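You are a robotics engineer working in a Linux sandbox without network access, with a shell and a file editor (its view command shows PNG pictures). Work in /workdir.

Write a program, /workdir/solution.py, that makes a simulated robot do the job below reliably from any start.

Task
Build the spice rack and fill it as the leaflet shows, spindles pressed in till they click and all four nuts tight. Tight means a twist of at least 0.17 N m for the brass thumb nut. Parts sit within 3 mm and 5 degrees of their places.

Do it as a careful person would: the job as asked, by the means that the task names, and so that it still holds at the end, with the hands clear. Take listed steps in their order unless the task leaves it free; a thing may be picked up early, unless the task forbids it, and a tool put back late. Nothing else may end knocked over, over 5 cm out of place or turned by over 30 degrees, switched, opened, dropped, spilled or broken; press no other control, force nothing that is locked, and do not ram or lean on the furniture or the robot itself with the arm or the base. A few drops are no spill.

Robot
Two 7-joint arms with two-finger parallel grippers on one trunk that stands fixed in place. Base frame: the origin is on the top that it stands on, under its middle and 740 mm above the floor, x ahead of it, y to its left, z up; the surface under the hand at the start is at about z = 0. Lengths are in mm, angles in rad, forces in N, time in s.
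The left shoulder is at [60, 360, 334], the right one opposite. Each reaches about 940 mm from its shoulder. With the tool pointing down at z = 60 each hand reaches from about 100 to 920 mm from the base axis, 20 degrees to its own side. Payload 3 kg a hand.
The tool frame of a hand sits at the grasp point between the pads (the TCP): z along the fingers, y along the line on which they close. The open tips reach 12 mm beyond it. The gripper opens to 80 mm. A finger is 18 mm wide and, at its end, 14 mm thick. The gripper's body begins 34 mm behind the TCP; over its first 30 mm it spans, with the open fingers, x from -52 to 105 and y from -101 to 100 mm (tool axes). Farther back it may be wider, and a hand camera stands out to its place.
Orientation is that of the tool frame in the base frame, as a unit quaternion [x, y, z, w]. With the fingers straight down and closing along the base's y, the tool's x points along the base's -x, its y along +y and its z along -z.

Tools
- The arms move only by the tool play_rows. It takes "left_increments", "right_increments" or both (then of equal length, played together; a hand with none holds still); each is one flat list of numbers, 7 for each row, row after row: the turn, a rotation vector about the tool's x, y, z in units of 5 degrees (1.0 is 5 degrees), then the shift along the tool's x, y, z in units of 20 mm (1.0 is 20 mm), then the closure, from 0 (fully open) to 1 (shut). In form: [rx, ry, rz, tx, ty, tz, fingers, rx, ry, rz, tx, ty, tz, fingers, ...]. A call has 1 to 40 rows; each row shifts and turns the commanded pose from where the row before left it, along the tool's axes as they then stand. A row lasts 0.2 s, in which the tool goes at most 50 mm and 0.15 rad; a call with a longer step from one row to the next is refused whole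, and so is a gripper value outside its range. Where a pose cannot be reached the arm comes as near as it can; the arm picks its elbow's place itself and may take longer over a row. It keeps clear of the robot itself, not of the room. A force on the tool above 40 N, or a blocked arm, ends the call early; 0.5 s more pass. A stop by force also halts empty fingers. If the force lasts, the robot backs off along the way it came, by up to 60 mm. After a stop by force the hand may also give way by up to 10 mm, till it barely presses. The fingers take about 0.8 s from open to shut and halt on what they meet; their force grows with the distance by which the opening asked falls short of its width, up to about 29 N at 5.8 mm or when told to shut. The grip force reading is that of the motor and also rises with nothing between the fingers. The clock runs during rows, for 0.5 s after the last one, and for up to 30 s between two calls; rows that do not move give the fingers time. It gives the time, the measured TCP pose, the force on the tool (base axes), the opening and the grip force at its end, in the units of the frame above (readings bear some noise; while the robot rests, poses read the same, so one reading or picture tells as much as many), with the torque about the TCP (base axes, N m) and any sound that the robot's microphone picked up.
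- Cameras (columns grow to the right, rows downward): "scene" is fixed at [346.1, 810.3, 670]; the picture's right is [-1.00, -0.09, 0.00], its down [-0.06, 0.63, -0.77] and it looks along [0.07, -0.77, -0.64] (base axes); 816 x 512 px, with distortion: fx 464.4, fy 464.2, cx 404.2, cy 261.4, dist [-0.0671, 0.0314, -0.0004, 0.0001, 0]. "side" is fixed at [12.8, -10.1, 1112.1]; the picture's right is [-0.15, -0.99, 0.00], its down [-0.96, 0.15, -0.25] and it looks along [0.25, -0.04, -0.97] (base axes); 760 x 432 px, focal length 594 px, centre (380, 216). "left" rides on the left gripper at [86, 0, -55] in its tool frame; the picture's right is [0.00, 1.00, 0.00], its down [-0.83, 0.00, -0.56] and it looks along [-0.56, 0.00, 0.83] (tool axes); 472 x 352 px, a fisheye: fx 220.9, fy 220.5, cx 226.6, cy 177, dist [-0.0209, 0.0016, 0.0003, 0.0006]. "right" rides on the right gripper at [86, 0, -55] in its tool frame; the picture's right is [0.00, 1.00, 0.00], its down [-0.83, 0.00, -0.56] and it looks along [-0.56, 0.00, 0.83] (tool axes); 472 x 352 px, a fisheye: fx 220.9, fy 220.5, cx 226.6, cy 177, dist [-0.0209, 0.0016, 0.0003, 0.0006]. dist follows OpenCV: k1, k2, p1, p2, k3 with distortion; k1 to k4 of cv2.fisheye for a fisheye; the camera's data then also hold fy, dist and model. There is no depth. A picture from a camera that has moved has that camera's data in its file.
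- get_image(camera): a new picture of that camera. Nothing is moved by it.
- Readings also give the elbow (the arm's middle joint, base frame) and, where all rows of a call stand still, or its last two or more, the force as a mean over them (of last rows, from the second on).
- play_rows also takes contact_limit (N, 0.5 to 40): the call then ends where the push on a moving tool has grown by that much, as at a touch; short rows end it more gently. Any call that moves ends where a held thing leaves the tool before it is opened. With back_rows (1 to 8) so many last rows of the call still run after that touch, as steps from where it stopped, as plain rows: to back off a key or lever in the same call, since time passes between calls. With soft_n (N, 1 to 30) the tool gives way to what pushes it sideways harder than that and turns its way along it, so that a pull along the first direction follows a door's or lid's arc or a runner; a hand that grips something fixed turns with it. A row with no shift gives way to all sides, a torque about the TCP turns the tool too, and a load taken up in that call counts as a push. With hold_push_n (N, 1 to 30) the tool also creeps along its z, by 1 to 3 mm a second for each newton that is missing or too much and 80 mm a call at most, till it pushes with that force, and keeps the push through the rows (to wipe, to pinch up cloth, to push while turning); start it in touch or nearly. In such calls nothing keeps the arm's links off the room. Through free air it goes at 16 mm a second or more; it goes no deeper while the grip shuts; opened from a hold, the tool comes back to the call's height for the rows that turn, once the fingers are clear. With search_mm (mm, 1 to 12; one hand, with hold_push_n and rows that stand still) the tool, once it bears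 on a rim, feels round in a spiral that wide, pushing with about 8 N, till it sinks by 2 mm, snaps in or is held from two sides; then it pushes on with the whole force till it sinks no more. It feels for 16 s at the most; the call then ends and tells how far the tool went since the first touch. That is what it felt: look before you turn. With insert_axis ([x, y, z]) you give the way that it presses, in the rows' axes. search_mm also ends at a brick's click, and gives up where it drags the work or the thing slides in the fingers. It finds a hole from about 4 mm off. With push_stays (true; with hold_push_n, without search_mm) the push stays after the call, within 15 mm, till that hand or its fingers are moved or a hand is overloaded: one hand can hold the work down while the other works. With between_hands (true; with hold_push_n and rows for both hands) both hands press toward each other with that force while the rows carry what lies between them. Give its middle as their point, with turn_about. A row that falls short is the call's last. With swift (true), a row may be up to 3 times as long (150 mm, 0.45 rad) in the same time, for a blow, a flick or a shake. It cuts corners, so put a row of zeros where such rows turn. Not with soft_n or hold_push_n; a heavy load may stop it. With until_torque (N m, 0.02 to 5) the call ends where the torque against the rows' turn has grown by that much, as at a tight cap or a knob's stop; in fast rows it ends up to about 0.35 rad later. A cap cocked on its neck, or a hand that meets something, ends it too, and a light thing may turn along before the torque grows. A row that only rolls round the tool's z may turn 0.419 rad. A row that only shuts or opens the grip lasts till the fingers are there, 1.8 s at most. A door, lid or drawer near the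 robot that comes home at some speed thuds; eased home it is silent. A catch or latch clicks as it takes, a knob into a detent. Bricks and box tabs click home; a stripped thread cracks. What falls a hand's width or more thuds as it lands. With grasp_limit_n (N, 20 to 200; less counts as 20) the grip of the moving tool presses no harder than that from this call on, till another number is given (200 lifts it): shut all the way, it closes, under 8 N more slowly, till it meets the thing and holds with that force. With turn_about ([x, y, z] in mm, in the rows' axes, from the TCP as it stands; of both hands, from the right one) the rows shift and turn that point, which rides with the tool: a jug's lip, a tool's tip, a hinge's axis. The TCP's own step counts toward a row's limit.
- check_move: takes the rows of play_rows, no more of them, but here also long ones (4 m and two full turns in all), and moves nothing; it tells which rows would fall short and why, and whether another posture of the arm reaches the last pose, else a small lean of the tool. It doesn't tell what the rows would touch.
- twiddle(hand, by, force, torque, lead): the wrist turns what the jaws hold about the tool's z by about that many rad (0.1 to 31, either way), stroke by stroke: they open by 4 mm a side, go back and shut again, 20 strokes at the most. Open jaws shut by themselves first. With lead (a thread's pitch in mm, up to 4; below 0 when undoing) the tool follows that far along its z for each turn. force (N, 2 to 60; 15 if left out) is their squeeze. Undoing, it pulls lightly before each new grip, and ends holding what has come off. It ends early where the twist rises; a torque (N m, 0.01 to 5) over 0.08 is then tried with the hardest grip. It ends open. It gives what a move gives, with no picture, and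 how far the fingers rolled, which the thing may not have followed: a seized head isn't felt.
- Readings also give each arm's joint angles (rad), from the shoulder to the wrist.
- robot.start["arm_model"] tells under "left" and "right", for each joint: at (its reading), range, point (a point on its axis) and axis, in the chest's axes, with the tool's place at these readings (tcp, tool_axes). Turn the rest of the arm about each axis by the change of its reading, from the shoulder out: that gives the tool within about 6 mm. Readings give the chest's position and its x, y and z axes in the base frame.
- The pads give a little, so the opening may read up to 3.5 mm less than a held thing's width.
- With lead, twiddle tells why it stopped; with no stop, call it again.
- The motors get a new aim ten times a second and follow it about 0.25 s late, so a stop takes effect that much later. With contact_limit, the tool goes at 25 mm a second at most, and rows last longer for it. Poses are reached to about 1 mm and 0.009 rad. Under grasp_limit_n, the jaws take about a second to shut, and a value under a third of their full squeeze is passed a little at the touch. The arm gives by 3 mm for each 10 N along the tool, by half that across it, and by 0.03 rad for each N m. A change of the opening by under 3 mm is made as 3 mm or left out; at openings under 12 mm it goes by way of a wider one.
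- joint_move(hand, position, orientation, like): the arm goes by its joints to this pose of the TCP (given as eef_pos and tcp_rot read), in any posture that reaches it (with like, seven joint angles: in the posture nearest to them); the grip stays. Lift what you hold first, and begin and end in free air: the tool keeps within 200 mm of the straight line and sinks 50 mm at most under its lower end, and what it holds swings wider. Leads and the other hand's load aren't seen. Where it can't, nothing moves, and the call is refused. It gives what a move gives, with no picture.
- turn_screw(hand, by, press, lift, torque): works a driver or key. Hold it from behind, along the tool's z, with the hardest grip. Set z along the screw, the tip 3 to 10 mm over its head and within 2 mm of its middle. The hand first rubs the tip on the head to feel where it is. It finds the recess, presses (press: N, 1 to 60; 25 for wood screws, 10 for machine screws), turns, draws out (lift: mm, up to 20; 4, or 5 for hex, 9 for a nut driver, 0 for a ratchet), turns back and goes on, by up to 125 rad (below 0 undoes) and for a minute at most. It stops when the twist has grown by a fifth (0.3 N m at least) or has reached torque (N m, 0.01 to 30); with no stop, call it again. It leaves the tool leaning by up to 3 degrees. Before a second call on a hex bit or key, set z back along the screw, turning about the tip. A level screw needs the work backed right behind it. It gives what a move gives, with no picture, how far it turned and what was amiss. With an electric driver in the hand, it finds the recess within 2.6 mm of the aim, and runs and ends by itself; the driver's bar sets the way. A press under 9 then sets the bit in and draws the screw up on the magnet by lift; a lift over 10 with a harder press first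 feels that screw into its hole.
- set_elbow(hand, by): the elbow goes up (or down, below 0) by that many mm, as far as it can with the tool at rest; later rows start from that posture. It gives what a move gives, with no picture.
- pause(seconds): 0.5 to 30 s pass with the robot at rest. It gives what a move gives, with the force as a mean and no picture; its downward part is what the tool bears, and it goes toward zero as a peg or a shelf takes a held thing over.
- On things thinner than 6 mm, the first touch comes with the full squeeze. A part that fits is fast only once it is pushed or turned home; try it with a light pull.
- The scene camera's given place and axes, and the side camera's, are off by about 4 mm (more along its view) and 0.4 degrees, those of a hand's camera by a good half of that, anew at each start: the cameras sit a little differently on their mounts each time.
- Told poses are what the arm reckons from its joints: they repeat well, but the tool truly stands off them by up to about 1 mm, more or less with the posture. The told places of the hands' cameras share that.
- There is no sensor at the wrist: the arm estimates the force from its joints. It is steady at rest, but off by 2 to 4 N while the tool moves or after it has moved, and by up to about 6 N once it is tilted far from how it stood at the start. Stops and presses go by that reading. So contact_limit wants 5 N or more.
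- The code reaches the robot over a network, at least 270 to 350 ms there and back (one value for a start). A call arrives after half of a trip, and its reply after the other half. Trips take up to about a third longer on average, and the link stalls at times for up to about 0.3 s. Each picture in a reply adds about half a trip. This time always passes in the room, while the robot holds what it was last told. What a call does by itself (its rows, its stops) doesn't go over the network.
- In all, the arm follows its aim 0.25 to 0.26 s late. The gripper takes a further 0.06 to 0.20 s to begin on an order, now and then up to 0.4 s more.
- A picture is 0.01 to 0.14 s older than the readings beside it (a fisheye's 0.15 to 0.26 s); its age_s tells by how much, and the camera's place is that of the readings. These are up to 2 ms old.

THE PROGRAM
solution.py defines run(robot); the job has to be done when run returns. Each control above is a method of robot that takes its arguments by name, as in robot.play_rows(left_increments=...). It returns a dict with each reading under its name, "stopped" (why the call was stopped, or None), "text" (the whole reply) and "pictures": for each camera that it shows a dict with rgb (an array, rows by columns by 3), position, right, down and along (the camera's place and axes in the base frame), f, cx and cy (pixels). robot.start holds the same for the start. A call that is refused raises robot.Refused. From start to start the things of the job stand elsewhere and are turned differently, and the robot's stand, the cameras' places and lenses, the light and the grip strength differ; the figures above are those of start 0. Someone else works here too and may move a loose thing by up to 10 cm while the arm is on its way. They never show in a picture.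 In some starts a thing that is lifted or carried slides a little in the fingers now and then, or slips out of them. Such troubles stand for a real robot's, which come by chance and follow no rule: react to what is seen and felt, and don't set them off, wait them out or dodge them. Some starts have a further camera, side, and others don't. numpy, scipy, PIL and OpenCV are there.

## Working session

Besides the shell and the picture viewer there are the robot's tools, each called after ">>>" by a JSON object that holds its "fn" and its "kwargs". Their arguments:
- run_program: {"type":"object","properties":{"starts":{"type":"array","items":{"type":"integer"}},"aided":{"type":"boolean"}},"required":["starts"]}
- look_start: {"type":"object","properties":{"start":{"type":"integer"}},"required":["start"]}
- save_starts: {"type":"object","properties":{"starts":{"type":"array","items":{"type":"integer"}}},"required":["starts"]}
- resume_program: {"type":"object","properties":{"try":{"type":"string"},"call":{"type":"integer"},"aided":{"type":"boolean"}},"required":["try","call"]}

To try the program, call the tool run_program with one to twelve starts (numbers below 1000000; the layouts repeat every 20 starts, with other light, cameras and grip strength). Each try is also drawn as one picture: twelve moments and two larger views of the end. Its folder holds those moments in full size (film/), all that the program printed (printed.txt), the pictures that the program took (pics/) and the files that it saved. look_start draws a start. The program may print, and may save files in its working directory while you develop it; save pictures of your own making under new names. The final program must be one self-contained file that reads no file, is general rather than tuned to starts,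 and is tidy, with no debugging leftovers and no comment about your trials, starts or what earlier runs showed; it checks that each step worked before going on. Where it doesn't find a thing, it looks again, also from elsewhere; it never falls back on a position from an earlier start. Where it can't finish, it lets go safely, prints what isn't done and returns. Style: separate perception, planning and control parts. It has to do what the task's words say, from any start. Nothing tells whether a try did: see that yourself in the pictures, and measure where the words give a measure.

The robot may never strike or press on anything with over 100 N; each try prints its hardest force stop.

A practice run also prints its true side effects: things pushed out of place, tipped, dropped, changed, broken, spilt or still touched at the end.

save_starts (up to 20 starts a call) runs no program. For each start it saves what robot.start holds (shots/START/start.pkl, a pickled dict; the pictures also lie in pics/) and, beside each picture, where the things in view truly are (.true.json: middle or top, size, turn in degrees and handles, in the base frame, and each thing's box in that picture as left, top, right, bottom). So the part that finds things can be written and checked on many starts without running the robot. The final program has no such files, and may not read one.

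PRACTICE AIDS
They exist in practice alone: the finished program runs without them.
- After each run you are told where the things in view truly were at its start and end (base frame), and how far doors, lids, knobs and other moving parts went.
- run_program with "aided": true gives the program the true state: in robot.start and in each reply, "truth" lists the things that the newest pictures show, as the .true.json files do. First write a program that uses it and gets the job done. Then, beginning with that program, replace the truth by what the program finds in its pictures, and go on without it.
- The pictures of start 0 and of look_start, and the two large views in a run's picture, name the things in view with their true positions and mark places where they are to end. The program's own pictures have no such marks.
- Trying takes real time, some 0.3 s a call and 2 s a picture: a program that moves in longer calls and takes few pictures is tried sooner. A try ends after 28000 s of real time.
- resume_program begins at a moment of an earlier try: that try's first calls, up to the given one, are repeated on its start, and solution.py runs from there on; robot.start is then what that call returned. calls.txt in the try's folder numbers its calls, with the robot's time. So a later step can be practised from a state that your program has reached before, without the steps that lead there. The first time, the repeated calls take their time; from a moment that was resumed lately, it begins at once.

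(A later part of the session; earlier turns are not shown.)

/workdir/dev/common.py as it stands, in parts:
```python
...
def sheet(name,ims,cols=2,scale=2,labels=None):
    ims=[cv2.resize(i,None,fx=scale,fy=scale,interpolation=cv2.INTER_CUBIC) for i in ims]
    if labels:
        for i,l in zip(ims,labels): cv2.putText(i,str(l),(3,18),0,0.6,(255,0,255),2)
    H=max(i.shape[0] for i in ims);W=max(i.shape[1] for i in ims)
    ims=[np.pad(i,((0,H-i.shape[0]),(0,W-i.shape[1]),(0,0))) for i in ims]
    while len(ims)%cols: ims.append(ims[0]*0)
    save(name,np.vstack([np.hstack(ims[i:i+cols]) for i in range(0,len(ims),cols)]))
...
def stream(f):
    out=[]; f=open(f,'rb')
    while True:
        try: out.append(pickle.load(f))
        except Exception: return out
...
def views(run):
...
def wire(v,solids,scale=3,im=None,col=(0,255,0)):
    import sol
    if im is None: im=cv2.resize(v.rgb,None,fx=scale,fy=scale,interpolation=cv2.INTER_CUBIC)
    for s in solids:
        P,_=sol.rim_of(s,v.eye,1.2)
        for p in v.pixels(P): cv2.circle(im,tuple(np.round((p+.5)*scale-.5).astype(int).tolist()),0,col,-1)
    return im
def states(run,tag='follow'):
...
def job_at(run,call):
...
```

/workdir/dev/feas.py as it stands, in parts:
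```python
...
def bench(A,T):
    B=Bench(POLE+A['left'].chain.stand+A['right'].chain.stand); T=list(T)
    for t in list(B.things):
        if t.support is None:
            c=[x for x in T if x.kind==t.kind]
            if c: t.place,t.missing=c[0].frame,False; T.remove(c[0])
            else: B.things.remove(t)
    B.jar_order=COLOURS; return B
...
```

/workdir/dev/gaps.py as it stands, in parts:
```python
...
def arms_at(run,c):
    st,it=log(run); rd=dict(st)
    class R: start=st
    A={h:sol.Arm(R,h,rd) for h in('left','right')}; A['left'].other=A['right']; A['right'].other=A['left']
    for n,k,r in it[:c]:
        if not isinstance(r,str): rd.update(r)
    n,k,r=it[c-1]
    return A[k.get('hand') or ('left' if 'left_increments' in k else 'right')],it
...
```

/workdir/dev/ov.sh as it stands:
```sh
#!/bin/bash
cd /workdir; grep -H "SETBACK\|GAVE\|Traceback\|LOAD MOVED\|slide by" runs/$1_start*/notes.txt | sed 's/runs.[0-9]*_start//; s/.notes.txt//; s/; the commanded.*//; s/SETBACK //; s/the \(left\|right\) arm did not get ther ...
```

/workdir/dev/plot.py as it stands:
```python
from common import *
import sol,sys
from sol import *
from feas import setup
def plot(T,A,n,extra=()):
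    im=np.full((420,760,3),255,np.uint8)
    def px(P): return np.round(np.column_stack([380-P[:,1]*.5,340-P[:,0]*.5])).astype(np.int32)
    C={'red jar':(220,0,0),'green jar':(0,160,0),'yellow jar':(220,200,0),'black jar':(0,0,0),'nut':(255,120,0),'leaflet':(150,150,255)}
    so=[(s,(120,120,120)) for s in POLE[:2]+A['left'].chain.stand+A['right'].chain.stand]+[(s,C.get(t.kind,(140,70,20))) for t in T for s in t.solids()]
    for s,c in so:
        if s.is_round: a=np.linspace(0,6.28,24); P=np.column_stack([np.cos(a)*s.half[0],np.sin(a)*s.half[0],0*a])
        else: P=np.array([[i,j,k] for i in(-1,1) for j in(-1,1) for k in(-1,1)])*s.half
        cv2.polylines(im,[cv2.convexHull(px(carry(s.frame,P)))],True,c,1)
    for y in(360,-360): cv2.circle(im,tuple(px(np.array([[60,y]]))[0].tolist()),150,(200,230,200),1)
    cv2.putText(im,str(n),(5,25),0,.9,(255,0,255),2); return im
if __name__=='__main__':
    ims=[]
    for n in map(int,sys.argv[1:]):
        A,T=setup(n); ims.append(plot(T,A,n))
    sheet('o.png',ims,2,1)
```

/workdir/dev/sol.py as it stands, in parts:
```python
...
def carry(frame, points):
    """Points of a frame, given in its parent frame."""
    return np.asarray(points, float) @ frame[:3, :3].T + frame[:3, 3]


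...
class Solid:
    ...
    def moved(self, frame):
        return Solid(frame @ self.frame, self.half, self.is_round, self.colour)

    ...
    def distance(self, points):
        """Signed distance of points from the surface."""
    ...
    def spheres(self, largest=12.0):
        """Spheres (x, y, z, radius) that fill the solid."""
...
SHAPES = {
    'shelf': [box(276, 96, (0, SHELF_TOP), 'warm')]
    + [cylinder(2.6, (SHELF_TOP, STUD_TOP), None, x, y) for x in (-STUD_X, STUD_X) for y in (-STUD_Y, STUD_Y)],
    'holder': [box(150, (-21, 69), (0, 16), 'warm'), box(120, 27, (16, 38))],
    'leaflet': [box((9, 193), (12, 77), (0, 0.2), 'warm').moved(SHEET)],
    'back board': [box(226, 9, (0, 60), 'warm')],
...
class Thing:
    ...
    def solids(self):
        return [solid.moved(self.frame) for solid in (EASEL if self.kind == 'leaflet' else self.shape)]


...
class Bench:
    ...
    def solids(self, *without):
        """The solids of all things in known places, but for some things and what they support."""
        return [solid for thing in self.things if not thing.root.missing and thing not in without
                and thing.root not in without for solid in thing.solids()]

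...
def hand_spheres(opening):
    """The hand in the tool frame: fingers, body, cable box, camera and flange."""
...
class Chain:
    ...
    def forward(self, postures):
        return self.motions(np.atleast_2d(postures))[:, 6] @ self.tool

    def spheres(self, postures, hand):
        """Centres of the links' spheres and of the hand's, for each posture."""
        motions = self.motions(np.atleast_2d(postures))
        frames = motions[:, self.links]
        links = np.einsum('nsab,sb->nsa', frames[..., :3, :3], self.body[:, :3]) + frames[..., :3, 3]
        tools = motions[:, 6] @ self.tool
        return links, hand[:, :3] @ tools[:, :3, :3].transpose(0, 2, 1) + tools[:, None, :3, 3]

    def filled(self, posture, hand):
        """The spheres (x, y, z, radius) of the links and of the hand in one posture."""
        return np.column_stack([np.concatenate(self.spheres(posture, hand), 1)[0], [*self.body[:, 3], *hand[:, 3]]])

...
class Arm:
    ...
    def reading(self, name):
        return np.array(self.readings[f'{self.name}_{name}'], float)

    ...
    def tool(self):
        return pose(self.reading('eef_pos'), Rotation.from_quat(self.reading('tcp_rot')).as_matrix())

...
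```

```bash
cd /workdir; dev/ov.sh 039 | cut -c1-900
```

```text
156  [252] the spindle did not go in; [258]   LOAD MOVED; [258] replan;
157  [168] right SLIP; [330] the spindle did not go in; [335] replan; [500] left in row 4 SLIP; [621] the jaws did not close on the nut; [633] replan; [692] left in row 1 the force on the tool passed its limit at 40 N (the readings are from after the stop); [707] right in row 4 SLIP; [830] right in row 4 SLIP; [894] right SLIP;
158  [381] right in row 4 SLIP; [581] right in row 5 SLIP;
159  [214]   LOAD MOVED; [237]   LOAD MOVED; [292] the jaws did not close on the nut; [299] replan; [326] the spot on the table is not free; [426] no hand gets the nut to its place; [426] no hand gets the nut to its place; [426] no hand gets the nut to its place; [426] no hand gets the nut to its place; [426] no hand gets the nut to its place; [426] no hand gets the nut to its place; [426] no hand gets the nut to its place; [426] Traceback (most recent call last) ;
160  [88]   LOAD MOVED; [183] the end board slipped out of the jaws; [322] the jaws did not close on the grooved rail; [329] replan;
161  [88]   LOAD MOVED;
162  [253] the fingers met something above the bored rail; [259] replan; [489] the red jar did not go in; [525] the red jar did not go in; [561] the red jar did not go in; [593] the red jar did not go in; [626] the red jar did not go in; [660] the red jar did not go in; [697] the red jar did not go in; [697] Traceback (most recent call last) ;
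163  [56] the jaws did not close on the nut; [63] replan; [263] right in row 5 SLIP; [304] the jaws did not close on the grooved rail; [316] the jaws did not close on the grooved rail; [333] the jaws did not close on the grooved rail; [350] the jaws did not close on the grooved rail; [364] the jaws did not close on the grooved rail; [383] the jaws did not close on the grooved rail; [383] Traceback (most recent call last) ;
164  [79] left in row 5 SLIP;
165  [225] the jaws did not close on the grooved rail; [232] replan;
166  [531] replan;
171  [215] a pose was out of reach of the right arm; [224] a pose was out of reach of the right arm; [225] the right arm finds no way; [225] the right arm finds no way; [225] the right arm finds no way;
```

View /workdir/runs/039_start162/film.png

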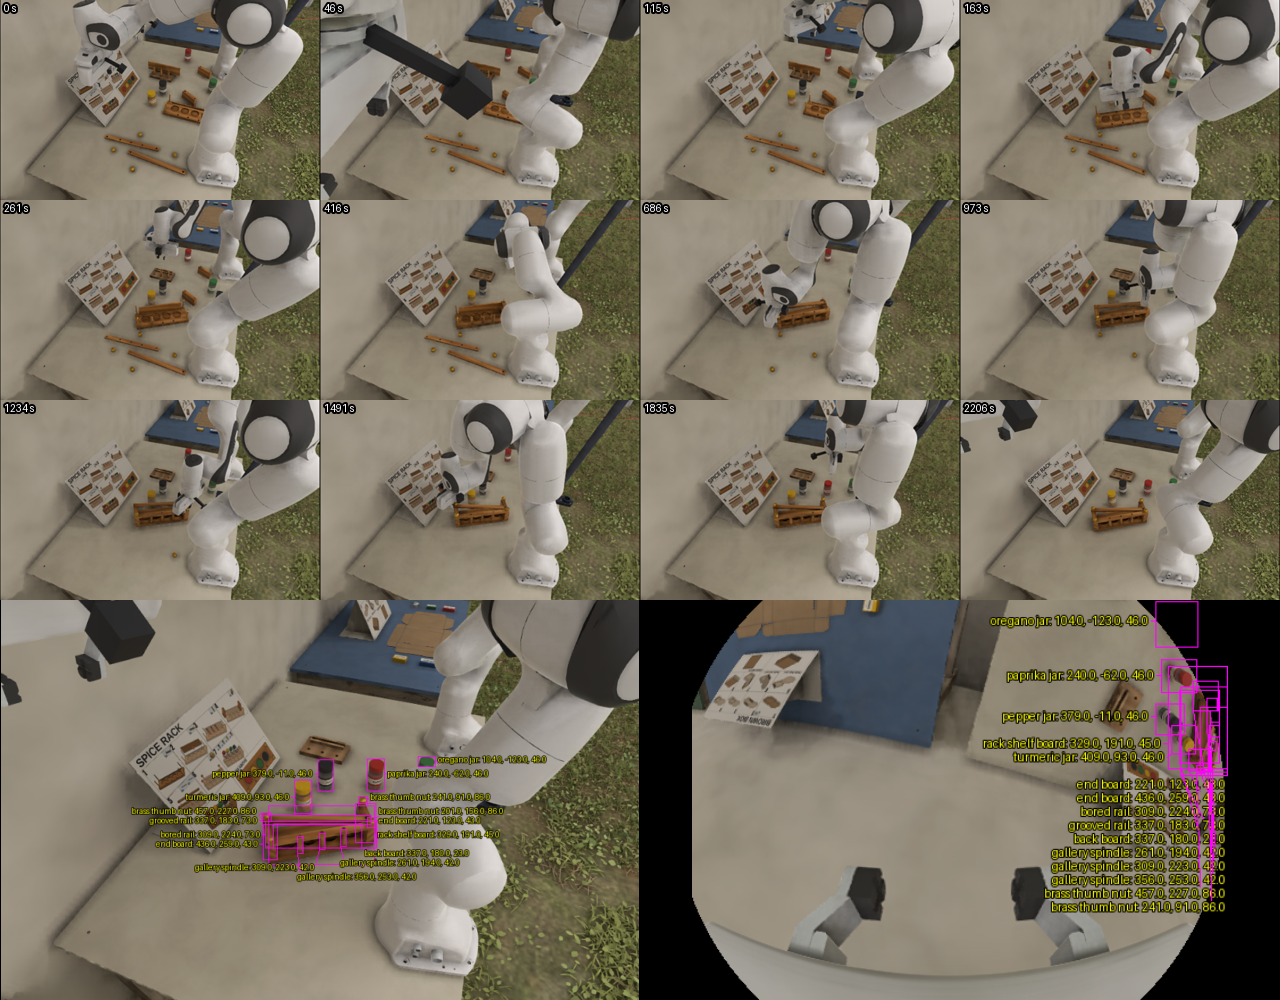

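```bash
cd /workdir; grep -n -A22 "grooved rail by" runs/039_start162/notes.txt | cut -c1-170 | head -60; cat dev/u1.py | head -20; cat dev/common.py | grep -n "^def "
```

```text
125:[218 453s] grooved rail by left cost 2.7 stance 0 tilt 0.6>0.6 x 0
126-[226 467s]   spot grooved rail 0 0.94 1.00 [262. 425.]
127-[226 467s]   spot grooved rail 0 0.86 0.94 [276. 424.]
128-[226 467s]   spot grooved rail 0 0.85 0.87 [238. 426.]
129-[226 467s]   spot grooved rail 0 0.94 1.00 [262. 425.]
130-[229 476s]   grip 19.1 miss [-0.3  0.2 -0.2]
131-[236 488s]   load z 2.4 pitch -3.1 0.09>0.37 n91
132-[236 488s]   spot shelf 0 0.68 0.49 [319. 180.]
133-[236 488s]   spot shelf 0 0.54 0.46 [322. 181.]
134-[236 488s]   spot shelf 0 0.66 0.48 [319. 180.]
135-[239 495s]   down [ 0.3  0.2 11.3]
136-[240 496s]   pressed [ 0.2  0.3 11.3]
137-[241 502s]     play_rows: the left tool went since the first touch: [-1.0, 2.6, -11.2] | stopped in row 2 (left hand): it sank and bears again, or is held from two si
138-[241 502s]   felt [0.4 3.2 0.1]
139-[243 505s] bored rail by right cost 1.6 stance 0 tilt 0.0>0.0 x 50
140-[251 520s]   spot bored rail 0 0.98 0.89 [408. 372.]
141-[251 520s]   spot bored rail 0 0.88 0.73 [421. 373.]
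142-[251 520s]   spot bored rail 0 0.87 0.73 [393. 371.]
143-[251 520s]   spot bored rail 0 0.91 0.90 [408. 372.]
144-[253 528s] SETBACK the fingers met something above the bored rail
145-[254 530s] bored rail by right cost 1.8 stance 0 tilt 0.0>0.0 x -50
146-[259 538s]   spot bored rail 0 0.97 0.87 [459. 398.]
147-[259 538s]   spot bored rail 0 0.90 0.87 [459. 398.]
from common import *
import sol,sys
from plot import plot
ims=[]
for a in sys.argv[1:]:
    run,call=a.split('@'); J=job_at(run,int(call))
    ims.append(plot([t for t in J.bench.things if not t.missing],{'left':J.arms[0],'right':J.arms[1]},a))
    print([(t.kind,np.round(t.frame[:2,3]).tolist()) for t in J.bench.things if t.kind=='nut'])
sheet('o.png',ims,2,1)
3:def load(s): return pickle.load(open(f'/workdir/shots/{s}/start.pkl','rb'))
4:def truth(s):
10:def save(name,img,scale=1):
14:def pic(run,n):
18:def sheet(name,ims,cols=2,scale=2,labels=None):
26:def project(c,P):
39:def plane(c,o,u,v,ur,vr,res):
44:def top(c,x,y,yaw,z,ur,vr,res,grid=10):
52:def tri(obs):
55:def onz(c,u,z):
57:def stream(f):
62:def log(run):
65:def pics(run):
67:def views(run):
78:def draw(v,solids,others=(),scale=2,reach=3):
86:def rect(v,F,ur,vr,res,grid=10):
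96:def fitdims(make,p0,views,others=(),rounds=4,reach=(6,3,2,2)):
112:def calibrated(run,S0,last=27):
120:def true_things(s):
128:def state(run,call):
139:def crop(v,p,size,im=None,scale=1):
141:def wire(v,solids,scale=3,im=None,col=(0,255,0)):
148:def states(run,tag='follow'):
163:def error(thing,vs):
174:def job_at(run,call):
```

```bash
cd /workdir; sed -n 139,147p dev/common.py; cat > dev/u30.py <<'E'
# usage: u30.py RUN CALL.. : full pictures of the views before the calls, with the believed load drawn
from common import *
import sol,sys
from sol import *
run=sys.argv[1]; V,A,st=views(run); L=[r for r in stream(f'/workdir/runs/{run}/states.stream') if r[1]=='load']
ims=[];lab=[]
for c in map(int,sys.argv[2:]):
    r=[r for r in L if r[0]==c]
    for v in [v for v in V if v.call<=c][-(r[0][2] if r else 2):]:
        ims.append(wire(v,[s.moved(v.tool@r[0][4]) for s in SHAPES[r[0][3]]] if r else [],2)); lab.append(v.call)
sheet('o.png',ims,2,1,lab)
E
cd dev; OMP_NUM_THREADS=1 python3 u30.py 039_start162 236 251; ls /workdir/pics /workdir/dev/o.png 2>/dev/null | head -3
```

```text
def crop(v,p,size,im=None,scale=1):
    u=(v.pixels(np.array(p,float))+.5)*scale-.5; return cv2.getRectSubPix(v.rgb if im is None else im,(size*scale,size*scale),tuple(map(float,u)))
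def wire(v,solids,scale=3,im=None,col=(0,255,0)):
    import sol
    if im is None: im=cv2.resize(v.rgb,None,fx=scale,fy=scale,interpolation=cv2.INTER_CUBIC)
    for s in solids:
        P,_=sol.rim_of(s,v.eye,1.2)
        for p in v.pixels(P): cv2.circle(im,tuple(np.round((p+.5)*scale-.5).astype(int).tolist()),0,col,-1)
    return im
/workdir/dev/o.png

/workdir/pics:
```

View /workdir/dev/o.png

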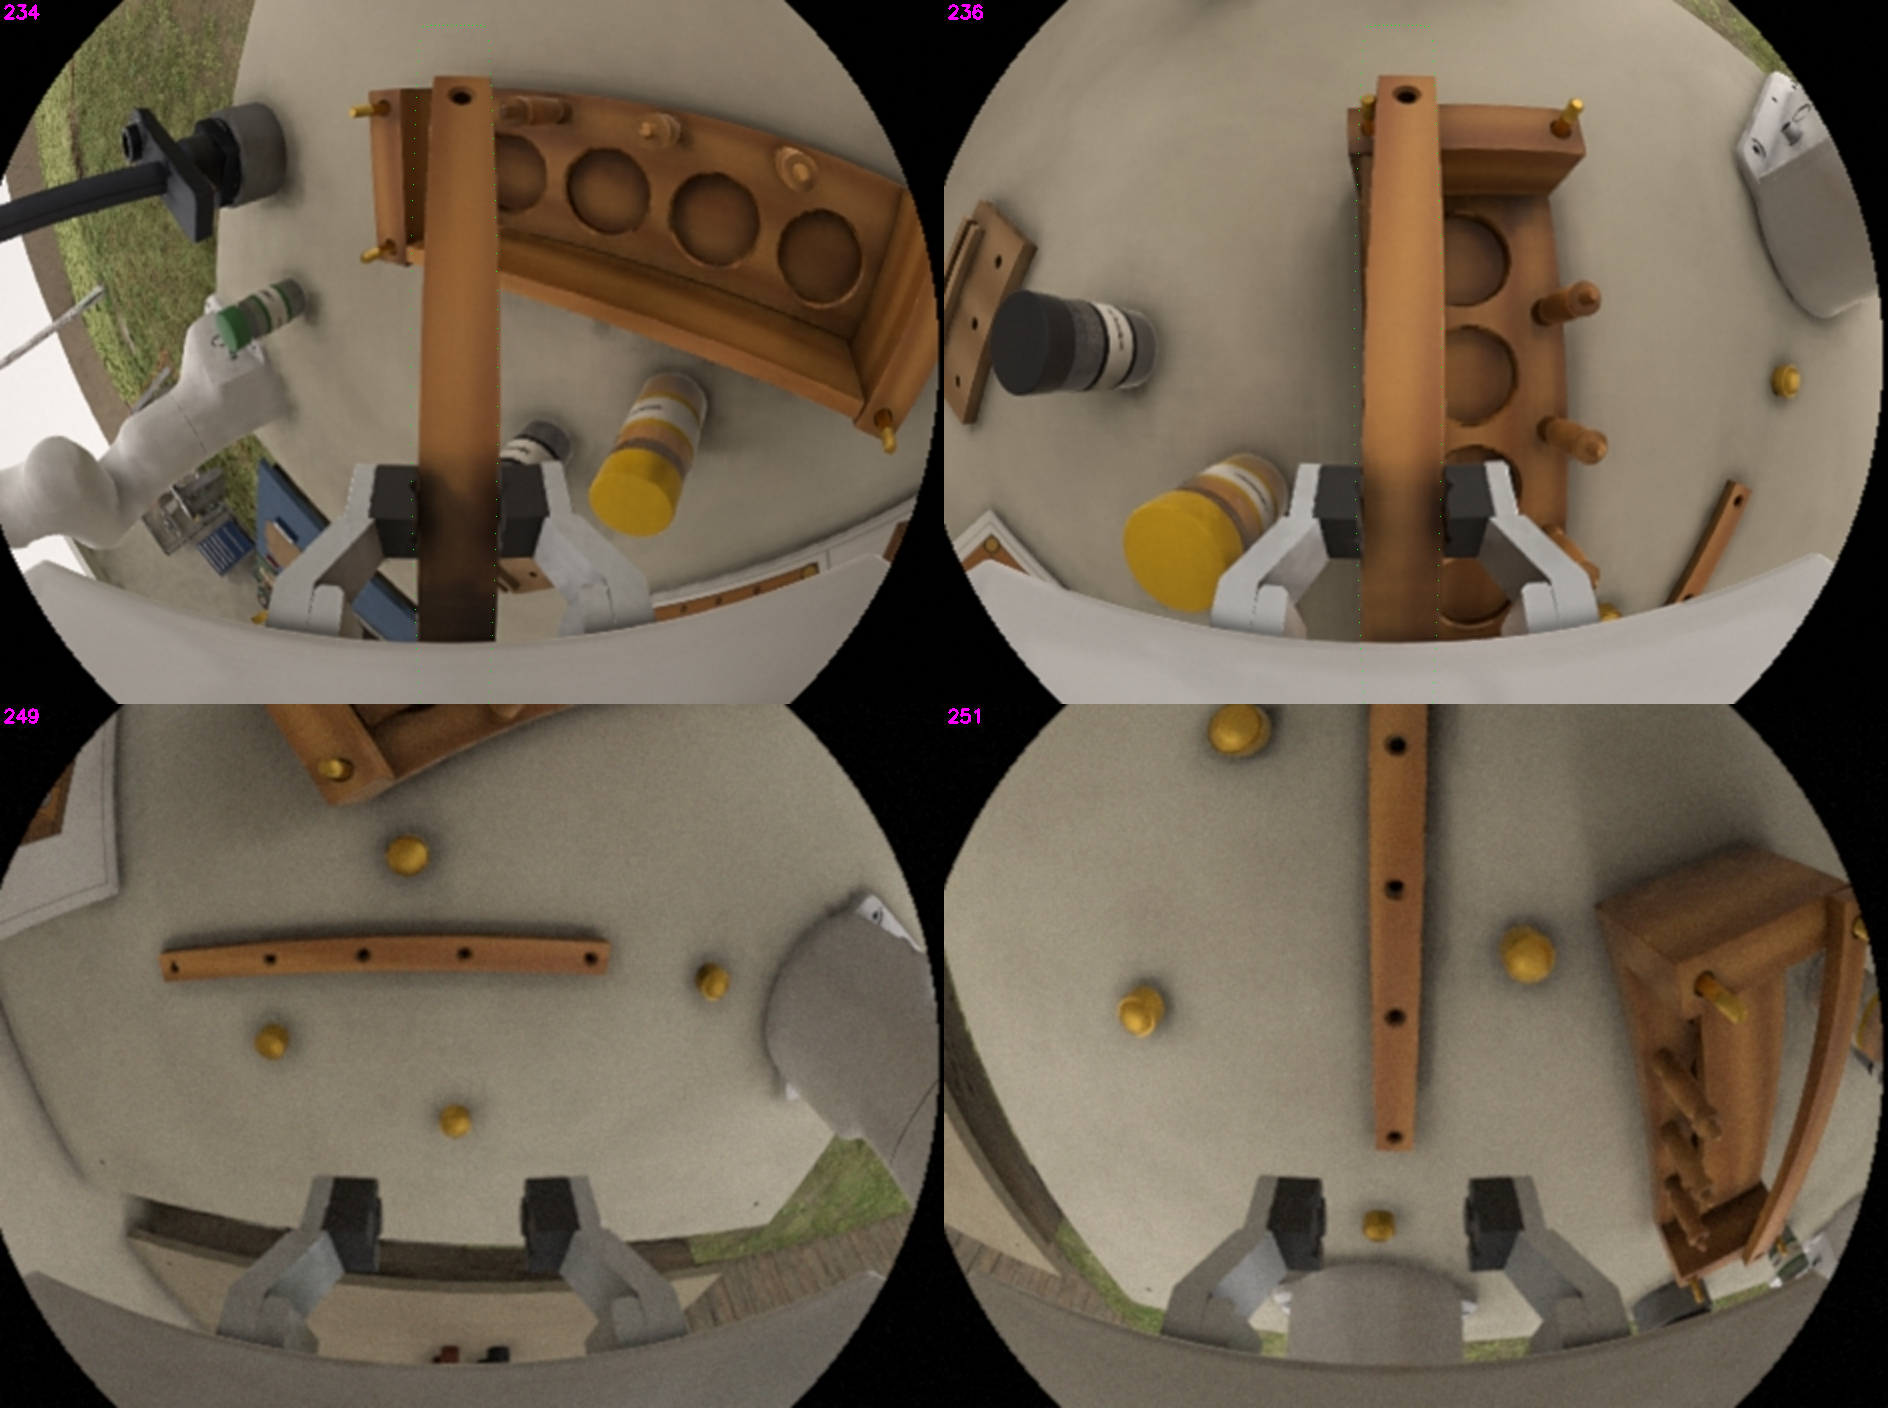

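```bash
cd /workdir; python3 - <<'E'
import glob,re,collections,numpy as np
D=collections.defaultdict(list)
for f in sorted(glob.glob('runs/03[4569]_*/notes.txt')):
    kind=None; lines=open(f).read().split('\n')
    for i,l in enumerate(lines):
        m=re.match(r'\[\d+ \d+s\] (.+) by (left|right) cost',l)
        if m: kind=m[1]; kind='jar' if 'jar' in kind else 'rail' if 'rail' in kind else kind
        m=re.match(r'\[(\d+) \d+s\]   load z (\S+) pitch (\S+) (\S+)>(\S+) n(\d+)',l)
        if m: D[kind].append((float(m[4]),float(m[5]),int(m[6]),float(m[2]),float(m[3]),f.split('/')[1]+'@'+m[1],'MOVED' in lines[i+1]))
for k,v in D.items():
    a=np.array([x[:3] for x in v]); print(k,len(v),'still pct',np.percentile(a[:,0],[2,10,50]).round(2),'fit',np.percentile(a[:,1],[2,10,50]).round(2),'n',np.percentile(a[:,2],[2,10,50]),'moved',sum(x[6] for x in v))
for k in ('rail','back board','end board'):
    print(k)
    for x in sorted(D[k],key=lambda x:x[1])[:9]: print('  ',x)
print([x for x in D['rail'] if x[6]])
E
sed -n '/\[2[89][0-9] /,/\[42[0-9] /p' runs/039_start159/notes.txt | grep -v "spot shelf\|twiddle" | cut -c1-150 | head -70
```

```text
shelf 30 still pct [0.18 0.51 0.88] fit [0.75 0.79 0.92] n [140.64 183.7  218.  ] moved 0
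back board 47 still pct [0.02 0.06 0.55] fit [0.86 0.89 0.97] n [ 38.2  41.  114. ] moved 3
spindle 157 still pct [0.   0.   0.73] fit [0.   0.   0.89] n [ 3.12  7.   59.  ] moved 3
end board 107 still pct [0.   0.1  0.59] fit [0.   0.88 0.99] n [  0.   83.6 172. ] moved 0
rail 91 still pct [0.   0.03 0.52] fit [0.77 0.86 1.  ] n [29.8 35.  41. ] moved 9
nut 266 still pct [0.   0.   0.43] fit [0.   0.52 0.86] n [ 3.  12.5 29. ] moved 2
jar 203 still pct [0.   0.   0.18] fit [0.   0.   0.96] n [ 4.   9.2 19. ] moved 1
rail
   (0.09, 0.37, 91, 2.4, -3.1, '039_start162@236', False)
   (0.12, 0.76, 49, -0.1, 0.2, '034_start125@212', False)
   (0.83, 0.77, 47, 0.1, 0.2, '036_start147@278', False)
   (0.58, 0.78, 45, 0.4, 0.1, '035_start137@273', False)
   (0.15, 0.78, 87, 0.9, -7.3, '035_start142@252', True)
   (0.57, 0.79, 53, 1.9, -0.1, '034_start123@400', True)
   (0.14, 0.8, 86, 3.1, -6.6, '034_start122@239', True)
   (0.1, 0.8, 44, -0.1, 0.1, '035_start140@262', False)
   (0.26, 0.8, 40, 0.9, -0.1, '039_start157@484', False)
back board
   (0.75, 0.75, 69, 1.7, 1.8, '036_start148@85', False)
   (0.43, 0.87, 103, 0.2, -0.3, '039_start156@120', False)
   (0.19, 0.88, 155, 0.7, -0.8, '039_start163@125', False)
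   (0.39, 0.89, 178, 1.2, 0.2, '034_start128@86', False)
   (0.38, 0.89, 219, -4.9, -0.4, '034_start133@75', False)
   (0.61, 0.89, 82, 0.5, -0.7, '036_start146@94', False)
   (0.89, 0.92, 131, 0.6, 0.1, '034_start132@73', False)
   (0.9, 0.92, 53, 0.5, 0.2, '034_start133@65', False)
   (0.51, 0.93, 220, 0.5, -0.8, '034_start127@119', False)
end board
   (0.0, 0.0, 0, -1.4, 0.0, '034_start123@298', False)
   (0.0, 0.0, 0, -22.2, 0.0, '034_start128@216', False)
   (0.0, 0.0, 0, -1.9, 0.0, '034_start128@241', False)
   (0.0, 0.0, 0, -1.3, 0.0, '039_start160@231', False)
   (0.41, 0.72, 250, -0.6, -0.3, '035_start135@179', False)
   (0.61, 0.73, 124, 0.3, 0.2, '036_start155@160', False)
   (0.53, 0.76, 226, -1.1, -1.0, '034_start124@150', False)
   (0.44, 0.8, 222, -0.9, -0.5, '039_start164@161', False)
   (0.44, 0.82, 216, -0.3, -0.3, '034_start123@349', False)
[(0.14, 0.8, 86, 3.1, -6.6, '034_start122@239', True), (0.57, 0.79, 53, 1.9, -0.1, '034_start123@400', True), (0.45, 0.87, 38, 0.2, -2.2, '034_start125@239', True), (0.03, 1.0, 37, -2.2, -1.9, '034_start130@241', True), (0.15, 0.78, 87, 0.9, -7.3, '035_start142@252', True), (0.57, 0.86, 35, 0.4, -1.7, '035_start145@239', True), (0.42, 1.0, 42, 2.2, 0.1, '036_start155@238', True), (0.0, 0.92, 26, -3.7, -1.8, '039_start159@214', True), (0.0, 1.0, 44, 1.6, 1.6, '039_start159@237', True)]
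[289 749s]   spot nut 0 1.00 1.00 [341. 519.]
[289 749s]   spot nut 0 1.00 1.00 [341. 519.]
[289 749s]   hole 0.04
[292 757s]   grip 0.0
[292 757s] SETBACK the jaws did not close on the nut
[294 761s] nut by left cost 2.2 stance 0 tilt 0.0>0.0 x 0
[299 770s]   spot nut 0 1.00 0.92 [303. 440.]
[299 770s]   spot nut 1 0.99 0.47 [298. 435.]
[299 770s]   spot nut 2 0.99 0.48 [308. 446.]
[299 770s]   spot nut 3 1.00 0.70 [303. 440.]
[299 770s]   areas [(0, 0, 1062), (1, 46, 901), (2, 48, 925), (3, -90, 967)]
[299 770s]   hole -0.05
[299 770s] SETBACK the way down is not as planned
[299 770s] nut by right cost 2.0 stance 0 tilt 0.4>0.4 x 0 to [180.   0.]
[310 796s]   spot nut 0 1.00 0.76 [303. 440.]
[310 796s]   spot nut 0 1.00 0.76 [303. 440.]
[310 796s]   spot nut 1 1.00 0.45 [301. 434.]
[310 796s]   spot nut 1 0.94 0.32 [296. 440.]
[310 796s]   spot nut 2 0.99 0.58 [305. 429.]
[310 796s]   spot nut 2 0.98 0.55 [313. 440.]
[310 796s]   spot nut 3 1.00 0.50 [303. 440.]
[310 796s]   spot nut 3 0.99 0.48 [303. 440.]
[310 796s]   areas [(0, 0, 1135), (0, 0, 1134), (1, 48, 915), (1, 0, 922), (2, -81, 964), (2, 0, 974), (3, -90, 916), (3, 0, 916)]
[310 796s]   hole -0.23
[313 805s]   grip 20.9 miss [-0.5 -0.3  0.2]
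[323 822s]   load z -0.1 pitch 0.1 0.44>0.96 n47
[325 828s]   down [-2.2 -0.6 30.6]
[326 829s] SETBACK the spot on the table is not free
[332 839s]   load z -1.3 pitch 0.0 0.00>0.00 n0
[335 847s]   down [-0.6  0.3 -0.1]
[337 851s] nut by right cost 0.1 stance 0 tilt 0.0>0.0 x 0
[344 863s]   spot nut 0 1.00 0.88 [461. 100.]
[344 863s]   spot nut 0 1.00 0.87 [461. 100.]
[344 863s]   hole -0.16
[347 872s]   grip 19.8 miss [0.4 0.2 0.4]
[355 884s]   load z 0.5 pitch 0.0 0.42>0.76 n41
[358 891s]   down [-0.   0.   9.7]
[359 893s]   pressed [-0.3  0.3  5.8]
[361 955s]   nut 16.0 [ 0.8 -1.   0.5]
[363 1017s]   nut 16.0 [ 0.2 -1.4  1.3]
[365 1052s]   nut 5.5 [ 0.  -1.2 -0.2]
[368 1068s] nut by right cost 2.7 stance 0 tilt 0.4>0.4 x 0 to [180. -20.]
[378 1090s]   spot nut 0 1.00 0.77 [148. 241.]
[378 1090s]   spot nut 0 1.00 0.78 [148. 241.]
[378 1090s]   hole -0.13
[381 1098s]   grip 20.5 miss [-0.8  0.1  0.1]
[389 1110s]   load z -0.3 pitch 0.1 0.51>0.86 n37
[392 1119s]   down [0.3 0.2 0. ]
[394 1122s] nut by left cost 0.1 stance 0 tilt 0.0>0.0 x 0
[404 1145s]   spot nut 0 0.99 1.00 [180. -21.]
[404 1145s]   spot nut 0 0.99 1.00 [180. -21.]
[404 1145s]   hole -0.20
[407 1154s]   grip 21.3 miss [-0.5  0.3  0.3]
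[414 1164s]   load z -0.6 pitch 0.0 0.43>0.89 n54
[417 1172s]   down [ 0.2 -0.6  5.6]
[419 1235s]   nut 16.0 [-1.2  0.9  0.1]
```

```bash
cd /workdir; sed -n '/^class Space/,$p' src/e_planning.py; sed -n 1,30p src/e_planning.py; sed -n 1,75p src/d_kinematics.py; cat dev/gaps.py
```

```text
class Space:
    """What one arm has to keep clear of: things, the table, itself and the other arm."""

    def __init__(self, chain, other, things, other_spheres=None):
        self.chain, self.things, self.other = chain, list(things), other_spheres
        self.stands = chain.stand + other.stand
        self.column = [other.stand[1], cylinder(60, (274, 400), x=other.shoulder[0], y=other.shoulder[1])]
        self.axes = [Solid(stand[1].frame, stand[1].half * (0, 0, 1), True) for stand in (chain.stand, other.stand)]

    def hand_gaps(self, tools, hand):
        """Gap from the hand's body and fingers to the things, for tool poses alone."""
        centres = hand[:, :3] @ tools[:, :3, :3].transpose(0, 2, 1) + tools[:, None, :3, 3]
        body = hand[:, 2] < -30
        above = (centres[:, body, 2] - hand[body, 3]).min(1)
        return np.minimum(gap_to_solids(centres, hand[:, 3], self.things), above)

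    def gaps(self, postures, hand):
        """Gaps of the hand to the room and of the links to the room, and the room to spare within the robot itself."""
        chain = self.chain
        links, tool = chain.spheres(postures, hand)
        radii, far = chain.body[:, 3], chain.links >= 2
        of_hand = np.minimum(gap_to_solids(tool, hand[:, 3], self.things + [WALL]), (tool[..., 2] - hand[:, 3]).min(1))
        of_links = np.minimum(gap_to_solids(links[:, far], radii[far], self.things + [WALL]),
                              (links[..., 2] - radii).min(1))
        centres, order = np.concatenate([links, tool], 1), np.append(chain.links, np.full(len(hand), 6))
        margins = np.append(np.full(len(radii), FROM_ITSELF['link']),
                            np.select([hand[:, 2] > -30, hand[:, 0] > 40], [FROM_ITSELF['finger'], FROM_ITSELF['camera']],
                                      FROM_ITSELF['hand']))
        radii = np.append(radii, hand[:, 3])
        inner, far, outer = order <= 1, order >= 2, order >= 4
        spare = [gap_to_solids(centres[:, far], (radii + margins)[far], self.stands),
                 gap_to_solids(centres[:, far], radii[far] + FROM_POLE, POLE),
                 gap_to_solids(centres[:, far], radii[far] + FROM_OTHER_COLUMN, self.column),
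                 gap_to_solids(chain.forward(postures)[:, None, :3, 3], TCP_FROM_COLUMNS, self.axes),
                 gap_to_spheres(centres[:, outer], (radii + margins)[outer], centres[:, inner], radii[inner])]
        if self.other is not None:
            spare.append(gap_to_spheres(centres, radii + FROM_OTHER_ARM, self.other[None, :, :3], self.other[:, 3]))
        return of_hand, of_links, np.min(spare, 0)

    def strain(self, postures, hand):
        """How awkward each posture is; infinite where it cannot be used."""
        _, of_links, spare = self.gaps(postures, hand)
        return shortfall(of_links, 10, 40) + 2.5 * shortfall(spare, 0, 35) + joint_strain(self.chain, postures)

    def reach(self, strokes, hand):
        """For each stroke (tool poses that follow each other), the easiest postures and their strain."""
        strokes = np.asarray(strokes)
        choices = self.chain.postures_for(strokes[:, 0])
        least = joint_strain(self.chain, choices)
        order = np.argsort(least, 1)
        best = np.zeros(strokes.shape[:2] + (7,))
        strains = np.full(len(strokes), np.inf)
        for ranks in (order[:, :1], order[:, 1:5], order[:, 5:24]):
            which, column = np.nonzero(np.take_along_axis(least, ranks, 1) < strains[:, None] - 0.1)
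            postures = choices[which, ranks[which, column]][:, None]
            strain = np.zeros(len(which))
            for index in range(strokes.shape[1]):
                if not len(which):
                    break
                solved, good = self.chain.solve(strokes[which, index], postures[:, -1], 10)
                good &= np.abs(solved - postures[:, -1]).max(1) < 1.0
                strain = np.maximum(strain, self.strain(solved, hand))
                good &= strain < strains[which]
                postures = np.concatenate([postures, solved[:, None]], 1)[good]
                which, strain = which[good], strain[good]
            for row, found, value in zip(which, postures, strain):
                if value < strains[row]:
                    best[row], strains[row] = found[1:], value
        return best, strains

    def route(self, start, goal, hand, margins, random):
        """Postures that lead from the start to the goal by straight joint moves, or None.

        Away from the two ends the route keeps the margins, which stand for the three kinds of gaps.
        """
        ends = np.array([start, goal])
        at_ends = np.array(self.gaps(ends, hand)).T
        lean = max(np.arccos(-self.chain.forward(ends)[:, 2, 2].clip(-1, 1)).max() + 0.25, 0.9)

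        def clear(postures):
            away = np.abs(postures[:, None] - ends).max(2)[:, :, None]
            needed = np.minimum((at_ends - 3 + np.multiply(margins, 2) * away).min(1), margins)
            upright = self.chain.forward(postures)[:, 2, 2] < -np.cos(lean)
            return (np.array(self.gaps(postures, hand)).T >= needed).all(1) & upright

        def free(first, second):
            return clear(np.linspace(first, second, int(np.abs(second - first).max() / 0.04) + 2)).all()

        if free(start, goal):
            return [goal]
        stops = self._stops(ends, random)
        nodes = np.concatenate([ends, stops[clear(stops)]])
        lengths = posture_distance(nodes[:, None], nodes) + 0.3
        known = set()
        for _ in range(250):
            before = dijkstra(np.where(np.isfinite(lengths), lengths, 0), indices=1, return_predecessors=True)[1]
            path = [0]
            while path[-1] > 1 or len(path) == 1:
                path.append(before[path[-1]])
            if path[-1] < 0:
                return None
            for edge in zip(path, path[1:]):
                if edge not in known and not free(nodes[edge[0]], nodes[edge[1]]):
                    lengths[edge] = lengths[edge[::-1]] = np.inf
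                    break
                known.add(edge)
            else:
                return list(nodes[path[1:]])
        return None

    def _stops(self, ends, random):
        """Postures to pass through: above both ends, above the way between them, and round about."""
        chain = self.chain
        shares = np.concatenate([np.repeat([0, 1], 14), random.uniform(0, 1, 24)])[:, None]
        postures = ends[0] + shares * (ends[1] - ends[0])
        goals = chain.forward(postures)
        goals[:, 2, 3] += np.resize([40, 80, 130, 200, 260], len(goals))
        loose = np.arange(len(goals)) % 14 >= 4
        goals[loose, :2, 3] += random.normal(0, 80, (loose.sum(), 2))
        raised = chain.solve(goals, postures)[0]
        choices = chain.postures_for(goals)
        easy = np.nan_to_num(choices[np.arange(len(goals)), joint_strain(chain, choices).argmin(1)])
        scattered = raised + random.normal(0, 0.25, raised.shape)
        return np.clip(np.concatenate([raised, easy[::2], scattered[::2]]), chain.low + 0.1, chain.high - 0.1)


def resting_postures(chain):
    """High, folded postures in which an arm is out of the other's way."""
    outward = np.sign(chain.shoulder[1]) * chain.sense
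    return np.array([[outward * bearing, -0.45, 0, 1.75, 0, 1.6, -0.8] for bearing in (0.6, 0.0, 1.1, 1.6, 2.2, -0.5)])


# ======================================================================================================
# Planning: free space, postures and routes
# ======================================================================================================

POLE = [cylinder(52, (0, 70)), box((-130, 76), 60, (0, 140)),
        cylinder(26, (0, 1000)).moved(shift(z=120) @ turn(y=-0.23))]
WALL = box((725, 900), 4000, (-100, 2000))
FROM_ITSELF = {'link': 14.0, 'hand': 32.0, 'camera': 21.0, 'finger': 6.0}
FROM_POLE, FROM_OTHER_ARM, FROM_OTHER_COLUMN, TCP_FROM_COLUMNS = 6.0, 52.0, 42.0, 130.0


def gap_to_solids(centres, radii, solids):
    """The least gap between any solid and the spheres of each row."""
    gaps = np.full(len(centres), 200.0)
    low, high = centres.min((0, 1)), centres.max((0, 1))
    for solid in solids:
        middle = solid.frame[:3, 3]
        if np.linalg.norm(middle - np.clip(middle, low, high)) - np.linalg.norm(solid.half) < 60 + np.max(radii):
            gaps = np.minimum(gaps, (solid.distance(centres) - radii).min(1))
    return gaps


def gap_to_spheres(centres, radii, others, other_radii):
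    squares = ((centres ** 2).sum(-1)[:, :, None] + (others ** 2).sum(-1)[:, None]
               - 2 * centres @ others.transpose(0, 2, 1))
    return (np.sqrt(np.maximum(squares, 0)) - radii[:, None] - other_radii).min((1, 2))




# ======================================================================================================
# Planning: the arms' kinematics and bodies
# ======================================================================================================

WRIST_SWINGS = np.radians([0, 180, *np.outer([-1, 1], [4, 9, 16, 24, 34, 45, 58, 72, 90, 110, 130, 155]).ravel()])


def angle_about(axis, first, second):
    return np.arctan2((np.cross(first, second) * axis).sum(-1), (first * second).sum(-1))


def joint_angles(axes, tool):
    """The angle at each joint, from the axis before it to the one after it."""
    axes = np.broadcast_arrays(np.array([1.0, 0, 0]), *axes, tool[..., :3, 0])
    return np.stack([angle_about(axes[i], axes[i - 1], axes[i + 1]) for i in range(1, 8)], -1)


def row_of(start, end, count, radius):
    return [(*p, radius) for p in np.linspace(start, end, count)]


def hand_spheres(opening):
    """The hand in the tool frame: fingers, body, cable box, camera and flange."""
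    spheres = []
    for side in (-1, 1):
        y = side * (opening / 2 + 7)
        spheres += row_of((-3, y, 5), (-3, y, -11), 3, 7) + row_of((3, y, 5), (3, y, -11), 3, 7)
        spheres += [(0, y + side * 9, -25, 11)]
        spheres += row_of((side * 11, -91, -44), (side * 11, 91, -44), 15, 10.5)
        spheres += row_of((-40, side * 5, -52), (-40, side * 5, -66), 2, 14)
        spheres += [(0, side * 62, -122, 26)]
    spheres += row_of((0, -74, -76), (0, 74, -76), 7, 30)
    spheres += [(91, 0, -58, 22), (65, 0, -76, 10), (45, 0, -85, 10), (0, 0, -130, 46), (0, 0, -165, 46)]
    return np.array(spheres, float)


class Chain:
    """One arm's kinematics, for many postures at a time, and its links as spheres."""

    def __init__(self, model, chest):
        self.zero = np.array(model['at'], float)
        self.low, self.high = np.array(model['range'], float).T
        self.points = np.array(model['point'], float) + chest
        self.axes = unit(np.array(model['axis'], float))
        axes = Rotation.from_matrix(np.array(model['tool_axes'], float).T).as_matrix()
        self.tool = pose(np.array(model['tcp'], float) + chest, axes)
        self.shoulder, self.failed = self.points[0], []
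        self.sense, self.roll_sense = self.axes[0, 2], np.sign(self.axes[6] @ self.tool[:3, 2])
        self.cross = np.array([np.cross(np.eye(3), a) for a in self.axes])
        self.links, self.body = self._link_spheres()
        self._wrist_and_elbow()
        x, y, height = self.shoulder
        self.stand = [cylinder(72, (0, 140), x=x, y=y), cylinder(58, (140, height), x=x, y=y),
                      box((x - 154, x), (y - 80, y + 80), (0, 110)), box((x - 130, x + 20), (y - 95, y + 95), (0, 35))]

    def _link_spheres(self):
        p, a = self.points, self.axes
        along = self.tool[:3, 2]
        forearm = unit(np.sign(a[4] @ (p[4] - p[3])) * a[4])
        upper = unit(p[2] - p[1])
        parts = [(0, row_of(p[1] - 72 * a[1], p[1] + 72 * a[1], 3, 60)),
                 (1, row_of(p[1] + 90 * upper, p[1] + 250 * upper, 4, 60)),
                 (2, row_of(p[3] - 58 * a[3], p[3] + 58 * a[3], 3, 58)),
                 (3, row_of(p[4] - 310 * forearm, p[4] - 215 * forearm, 3, 60)),
                 (4, row_of(p[4] - 160 * forearm + 62 * a[5], p[4] - 55 * forearm + 85 * a[5], 3, 42)
                  + row_of(p[4], p[4] + 76 * a[5], 2, 54)),
                 (5, row_of(self.tool[:3, 3] - 205 * along, self.tool[:3, 3] - 250 * along, 2, 50))]
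        return (np.concatenate([[link] * len(s) for link, s in parts]), np.concatenate([s for _, s in parts]))

    def motions(self, postures):
        """For each posture, how each link has moved from the model's posture."""
        angles = (postures - self.zero)[:, :, None, None]
        steps = np.zeros(postures.shape + (4, 4))
from common import *
import sol,sys
from sol import *
def arms_at(run,c):
    st,it=log(run); rd=dict(st)
    class R: start=st
    A={h:sol.Arm(R,h,rd) for h in('left','right')}; A['left'].other=A['right']; A['right'].other=A['left']
    for n,k,r in it[:c]:
        if not isinstance(r,str): rd.update(r)
    n,k,r=it[c-1]
    return A[k.get('hand') or ('left' if 'left_increments' in k else 'right')],it
def parts(arm,q=None):
    ch=arm.chain; q=arm.posture if q is None else q; S=ch.filled(q,hand_spheres(arm.opening)); L=np.append(ch.links,[6]*(len(S)-len(ch.links))); out=[]
    for nm,sl,m in [('stand%d'%i,s,L>=2) for i,s in enumerate(ch.stand)]+[('pole%d'%i,s,L>=1) for i,s in enumerate(POLE)]+[('ostand%d'%i,s,L>=2) for i,s in enumerate(arm.other.chain.stand)]:
        d=np.where(m,sl.distance(S[:,:3])-S[:,3],999); out.append((d.min(),nm,L[d.argmin()],np.round(S[d.argmin()])))
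    for nm,O,m in (('inner',S[L<=1],L>=4),('other',arm.other.body(),L>=0)):
        d=np.where(m,(np.linalg.norm(S[:,None,:3]-O[:,:3],axis=-1)-O[:,3]).min(1)-S[:,3],999); out.append((d.min(),nm,L[d.argmin()],np.round(S[d.argmin()])))
    return ' | '.join('%s %.0f L%d %s'%(n,g,l,p) for g,n,l,p in sorted(out,key=lambda o:o[0])[:3])
if __name__=='__main__':
  for a in sys.argv[1:]:
    run,c=a.split('@'); arm,it=arms_at(run,int(c))
    print(a,arm.name,np.round(arm.tool[:3,3]),np.round(arm.posture,2),'\n    ',parts(arm))
```

```bash
cd /workdir/dev; cat > u31.py <<'E'
# usage: u31.py RUN LOADCALL FROM : gap of the load to the robot's own parts along the calls
from gaps import *
run,c,c0=sys.argv[1],int(sys.argv[2]),int(sys.argv[3])
r=[r for r in stream(f'/workdir/runs/{run}/states.stream') if r[1]=='load' and r[0]==c][0]
S0=np.concatenate([s.moved(r[4]).spheres() for s in SHAPES[r[3]]]); prev=None
J=job_at(run,c)
for k in range(c0,c+1):
    arm,it=arms_at(run,k)
    if it[k-1][0]=='get_image': continue
    qs=np.linspace(arm.posture if prev is None else prev,arm.posture,12); prev=arm.posture; out={}
    for q in qs:
        T=arm.chain.forward(q)[0]; P=carry(T,S0[:,:3]); B=arm.chain.filled(q,hand_spheres(20))[:len(arm.chain.links)]
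        g={'stand%d'%i:(s.distance(P)-S0[:,3]).min() for i,s in enumerate(arm.chain.stand)}
        g['links']=(np.linalg.norm(P[:,None]-B[:,:3],axis=-1)-B[:,3]-S0[:,3:]).min()
        g['things']=min((s.distance(P)-S0[:,3]).min() for s in J.bench.solids())
        for a,b in g.items(): out[a]=min(out.get(a,999),b)
    print(k,it[k-1][0],np.round(arm.tool[:3,3]),'ends',np.round(P[0]),np.round(P[-1]),{a:int(b) for a,b in out.items() if b<45},np.round(arm.reading('ft_force'),0))
E
OMP_NUM_THREADS=1 python3 u31.py 039_start162 236 228;  OMP_NUM_THREADS=1 python3 u31.py 035_start142 252 244
```

```text
228 play_rows [262. 424.  17.] ends [129. 425.   5.] [395. 425.   5.] {'stand0': 16, 'stand3': 42, 'things': 27} [ 2.  0. -0.]
229 play_rows [261. 424.  16.] ends [128. 425.   5.] [394. 425.   5.] {'stand0': 15, 'stand3': 41, 'things': 27} [ 2.  0. -1.]
230 play_rows [261. 424.  36.] ends [128. 425.  25.] [394. 424.  25.] {'stand0': 15, 'stand3': 41, 'things': 27} [ 2.  0. -1.]
231 play_rows [262. 425. 125.] ends [130. 426. 112.] [396. 425. 114.] {'stand0': 15, 'stand1': 40, 'stand3': 41, 'things': 29} [ 2. -1.  0.]
232 joint_move [428. 279. 248.] ends [297. 303. 239.] [556. 241. 240.] {'stand0': 17, 'stand1': 40} [ 3. -0.  0.]
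233 joint_move [340. 147. 185.] ends [242. 207. 118.] [436.  69. 238.] {'things': 36} [ 2.  1. -0.]
235 joint_move [340. 146. 124.] ends [227.  77. 113.] [454. 218. 113.] {'things': 17} [ 2.  1. -0.]
244 play_rows [263. 425.  36.] ends [129. 425.  25.] [396. 425.  24.] {'stand0': 16, 'stand3': 42, 'things': 31} [ 0. -0. -1.]
245 play_rows [263. 425. 125.] ends [131. 426. 113.] [397. 424. 113.] {'stand0': 16, 'stand1': 40, 'stand3': 42, 'things': 31} [ 1.  1. -1.]
246 joint_move [358. 288. 136.] ends [232. 329. 124.] [483. 242. 126.] {'stand0': 17, 'stand1': 40, 'things': 29} [2. 1. 0.]
247 joint_move [382.  56. 269.] ends [275. 120. 221.] [485. -22. 301.] {'things': 29} [ 1. -0. -1.]
248 joint_move [330. 139. 184.] ends [232. 201. 117.] [423.  60. 237.] {'things': 36} [-0.  1.  0.]
250 joint_move [378. 140. 202.] ends [251. 162. 167.] [506. 107. 219.] {'things': 36} [ 0.  1. -1.]
251 joint_move [330. 139. 124.] ends [217.  69. 113.] [444. 208. 113.] {'things': 17} [ 1. -1.  0.]
```

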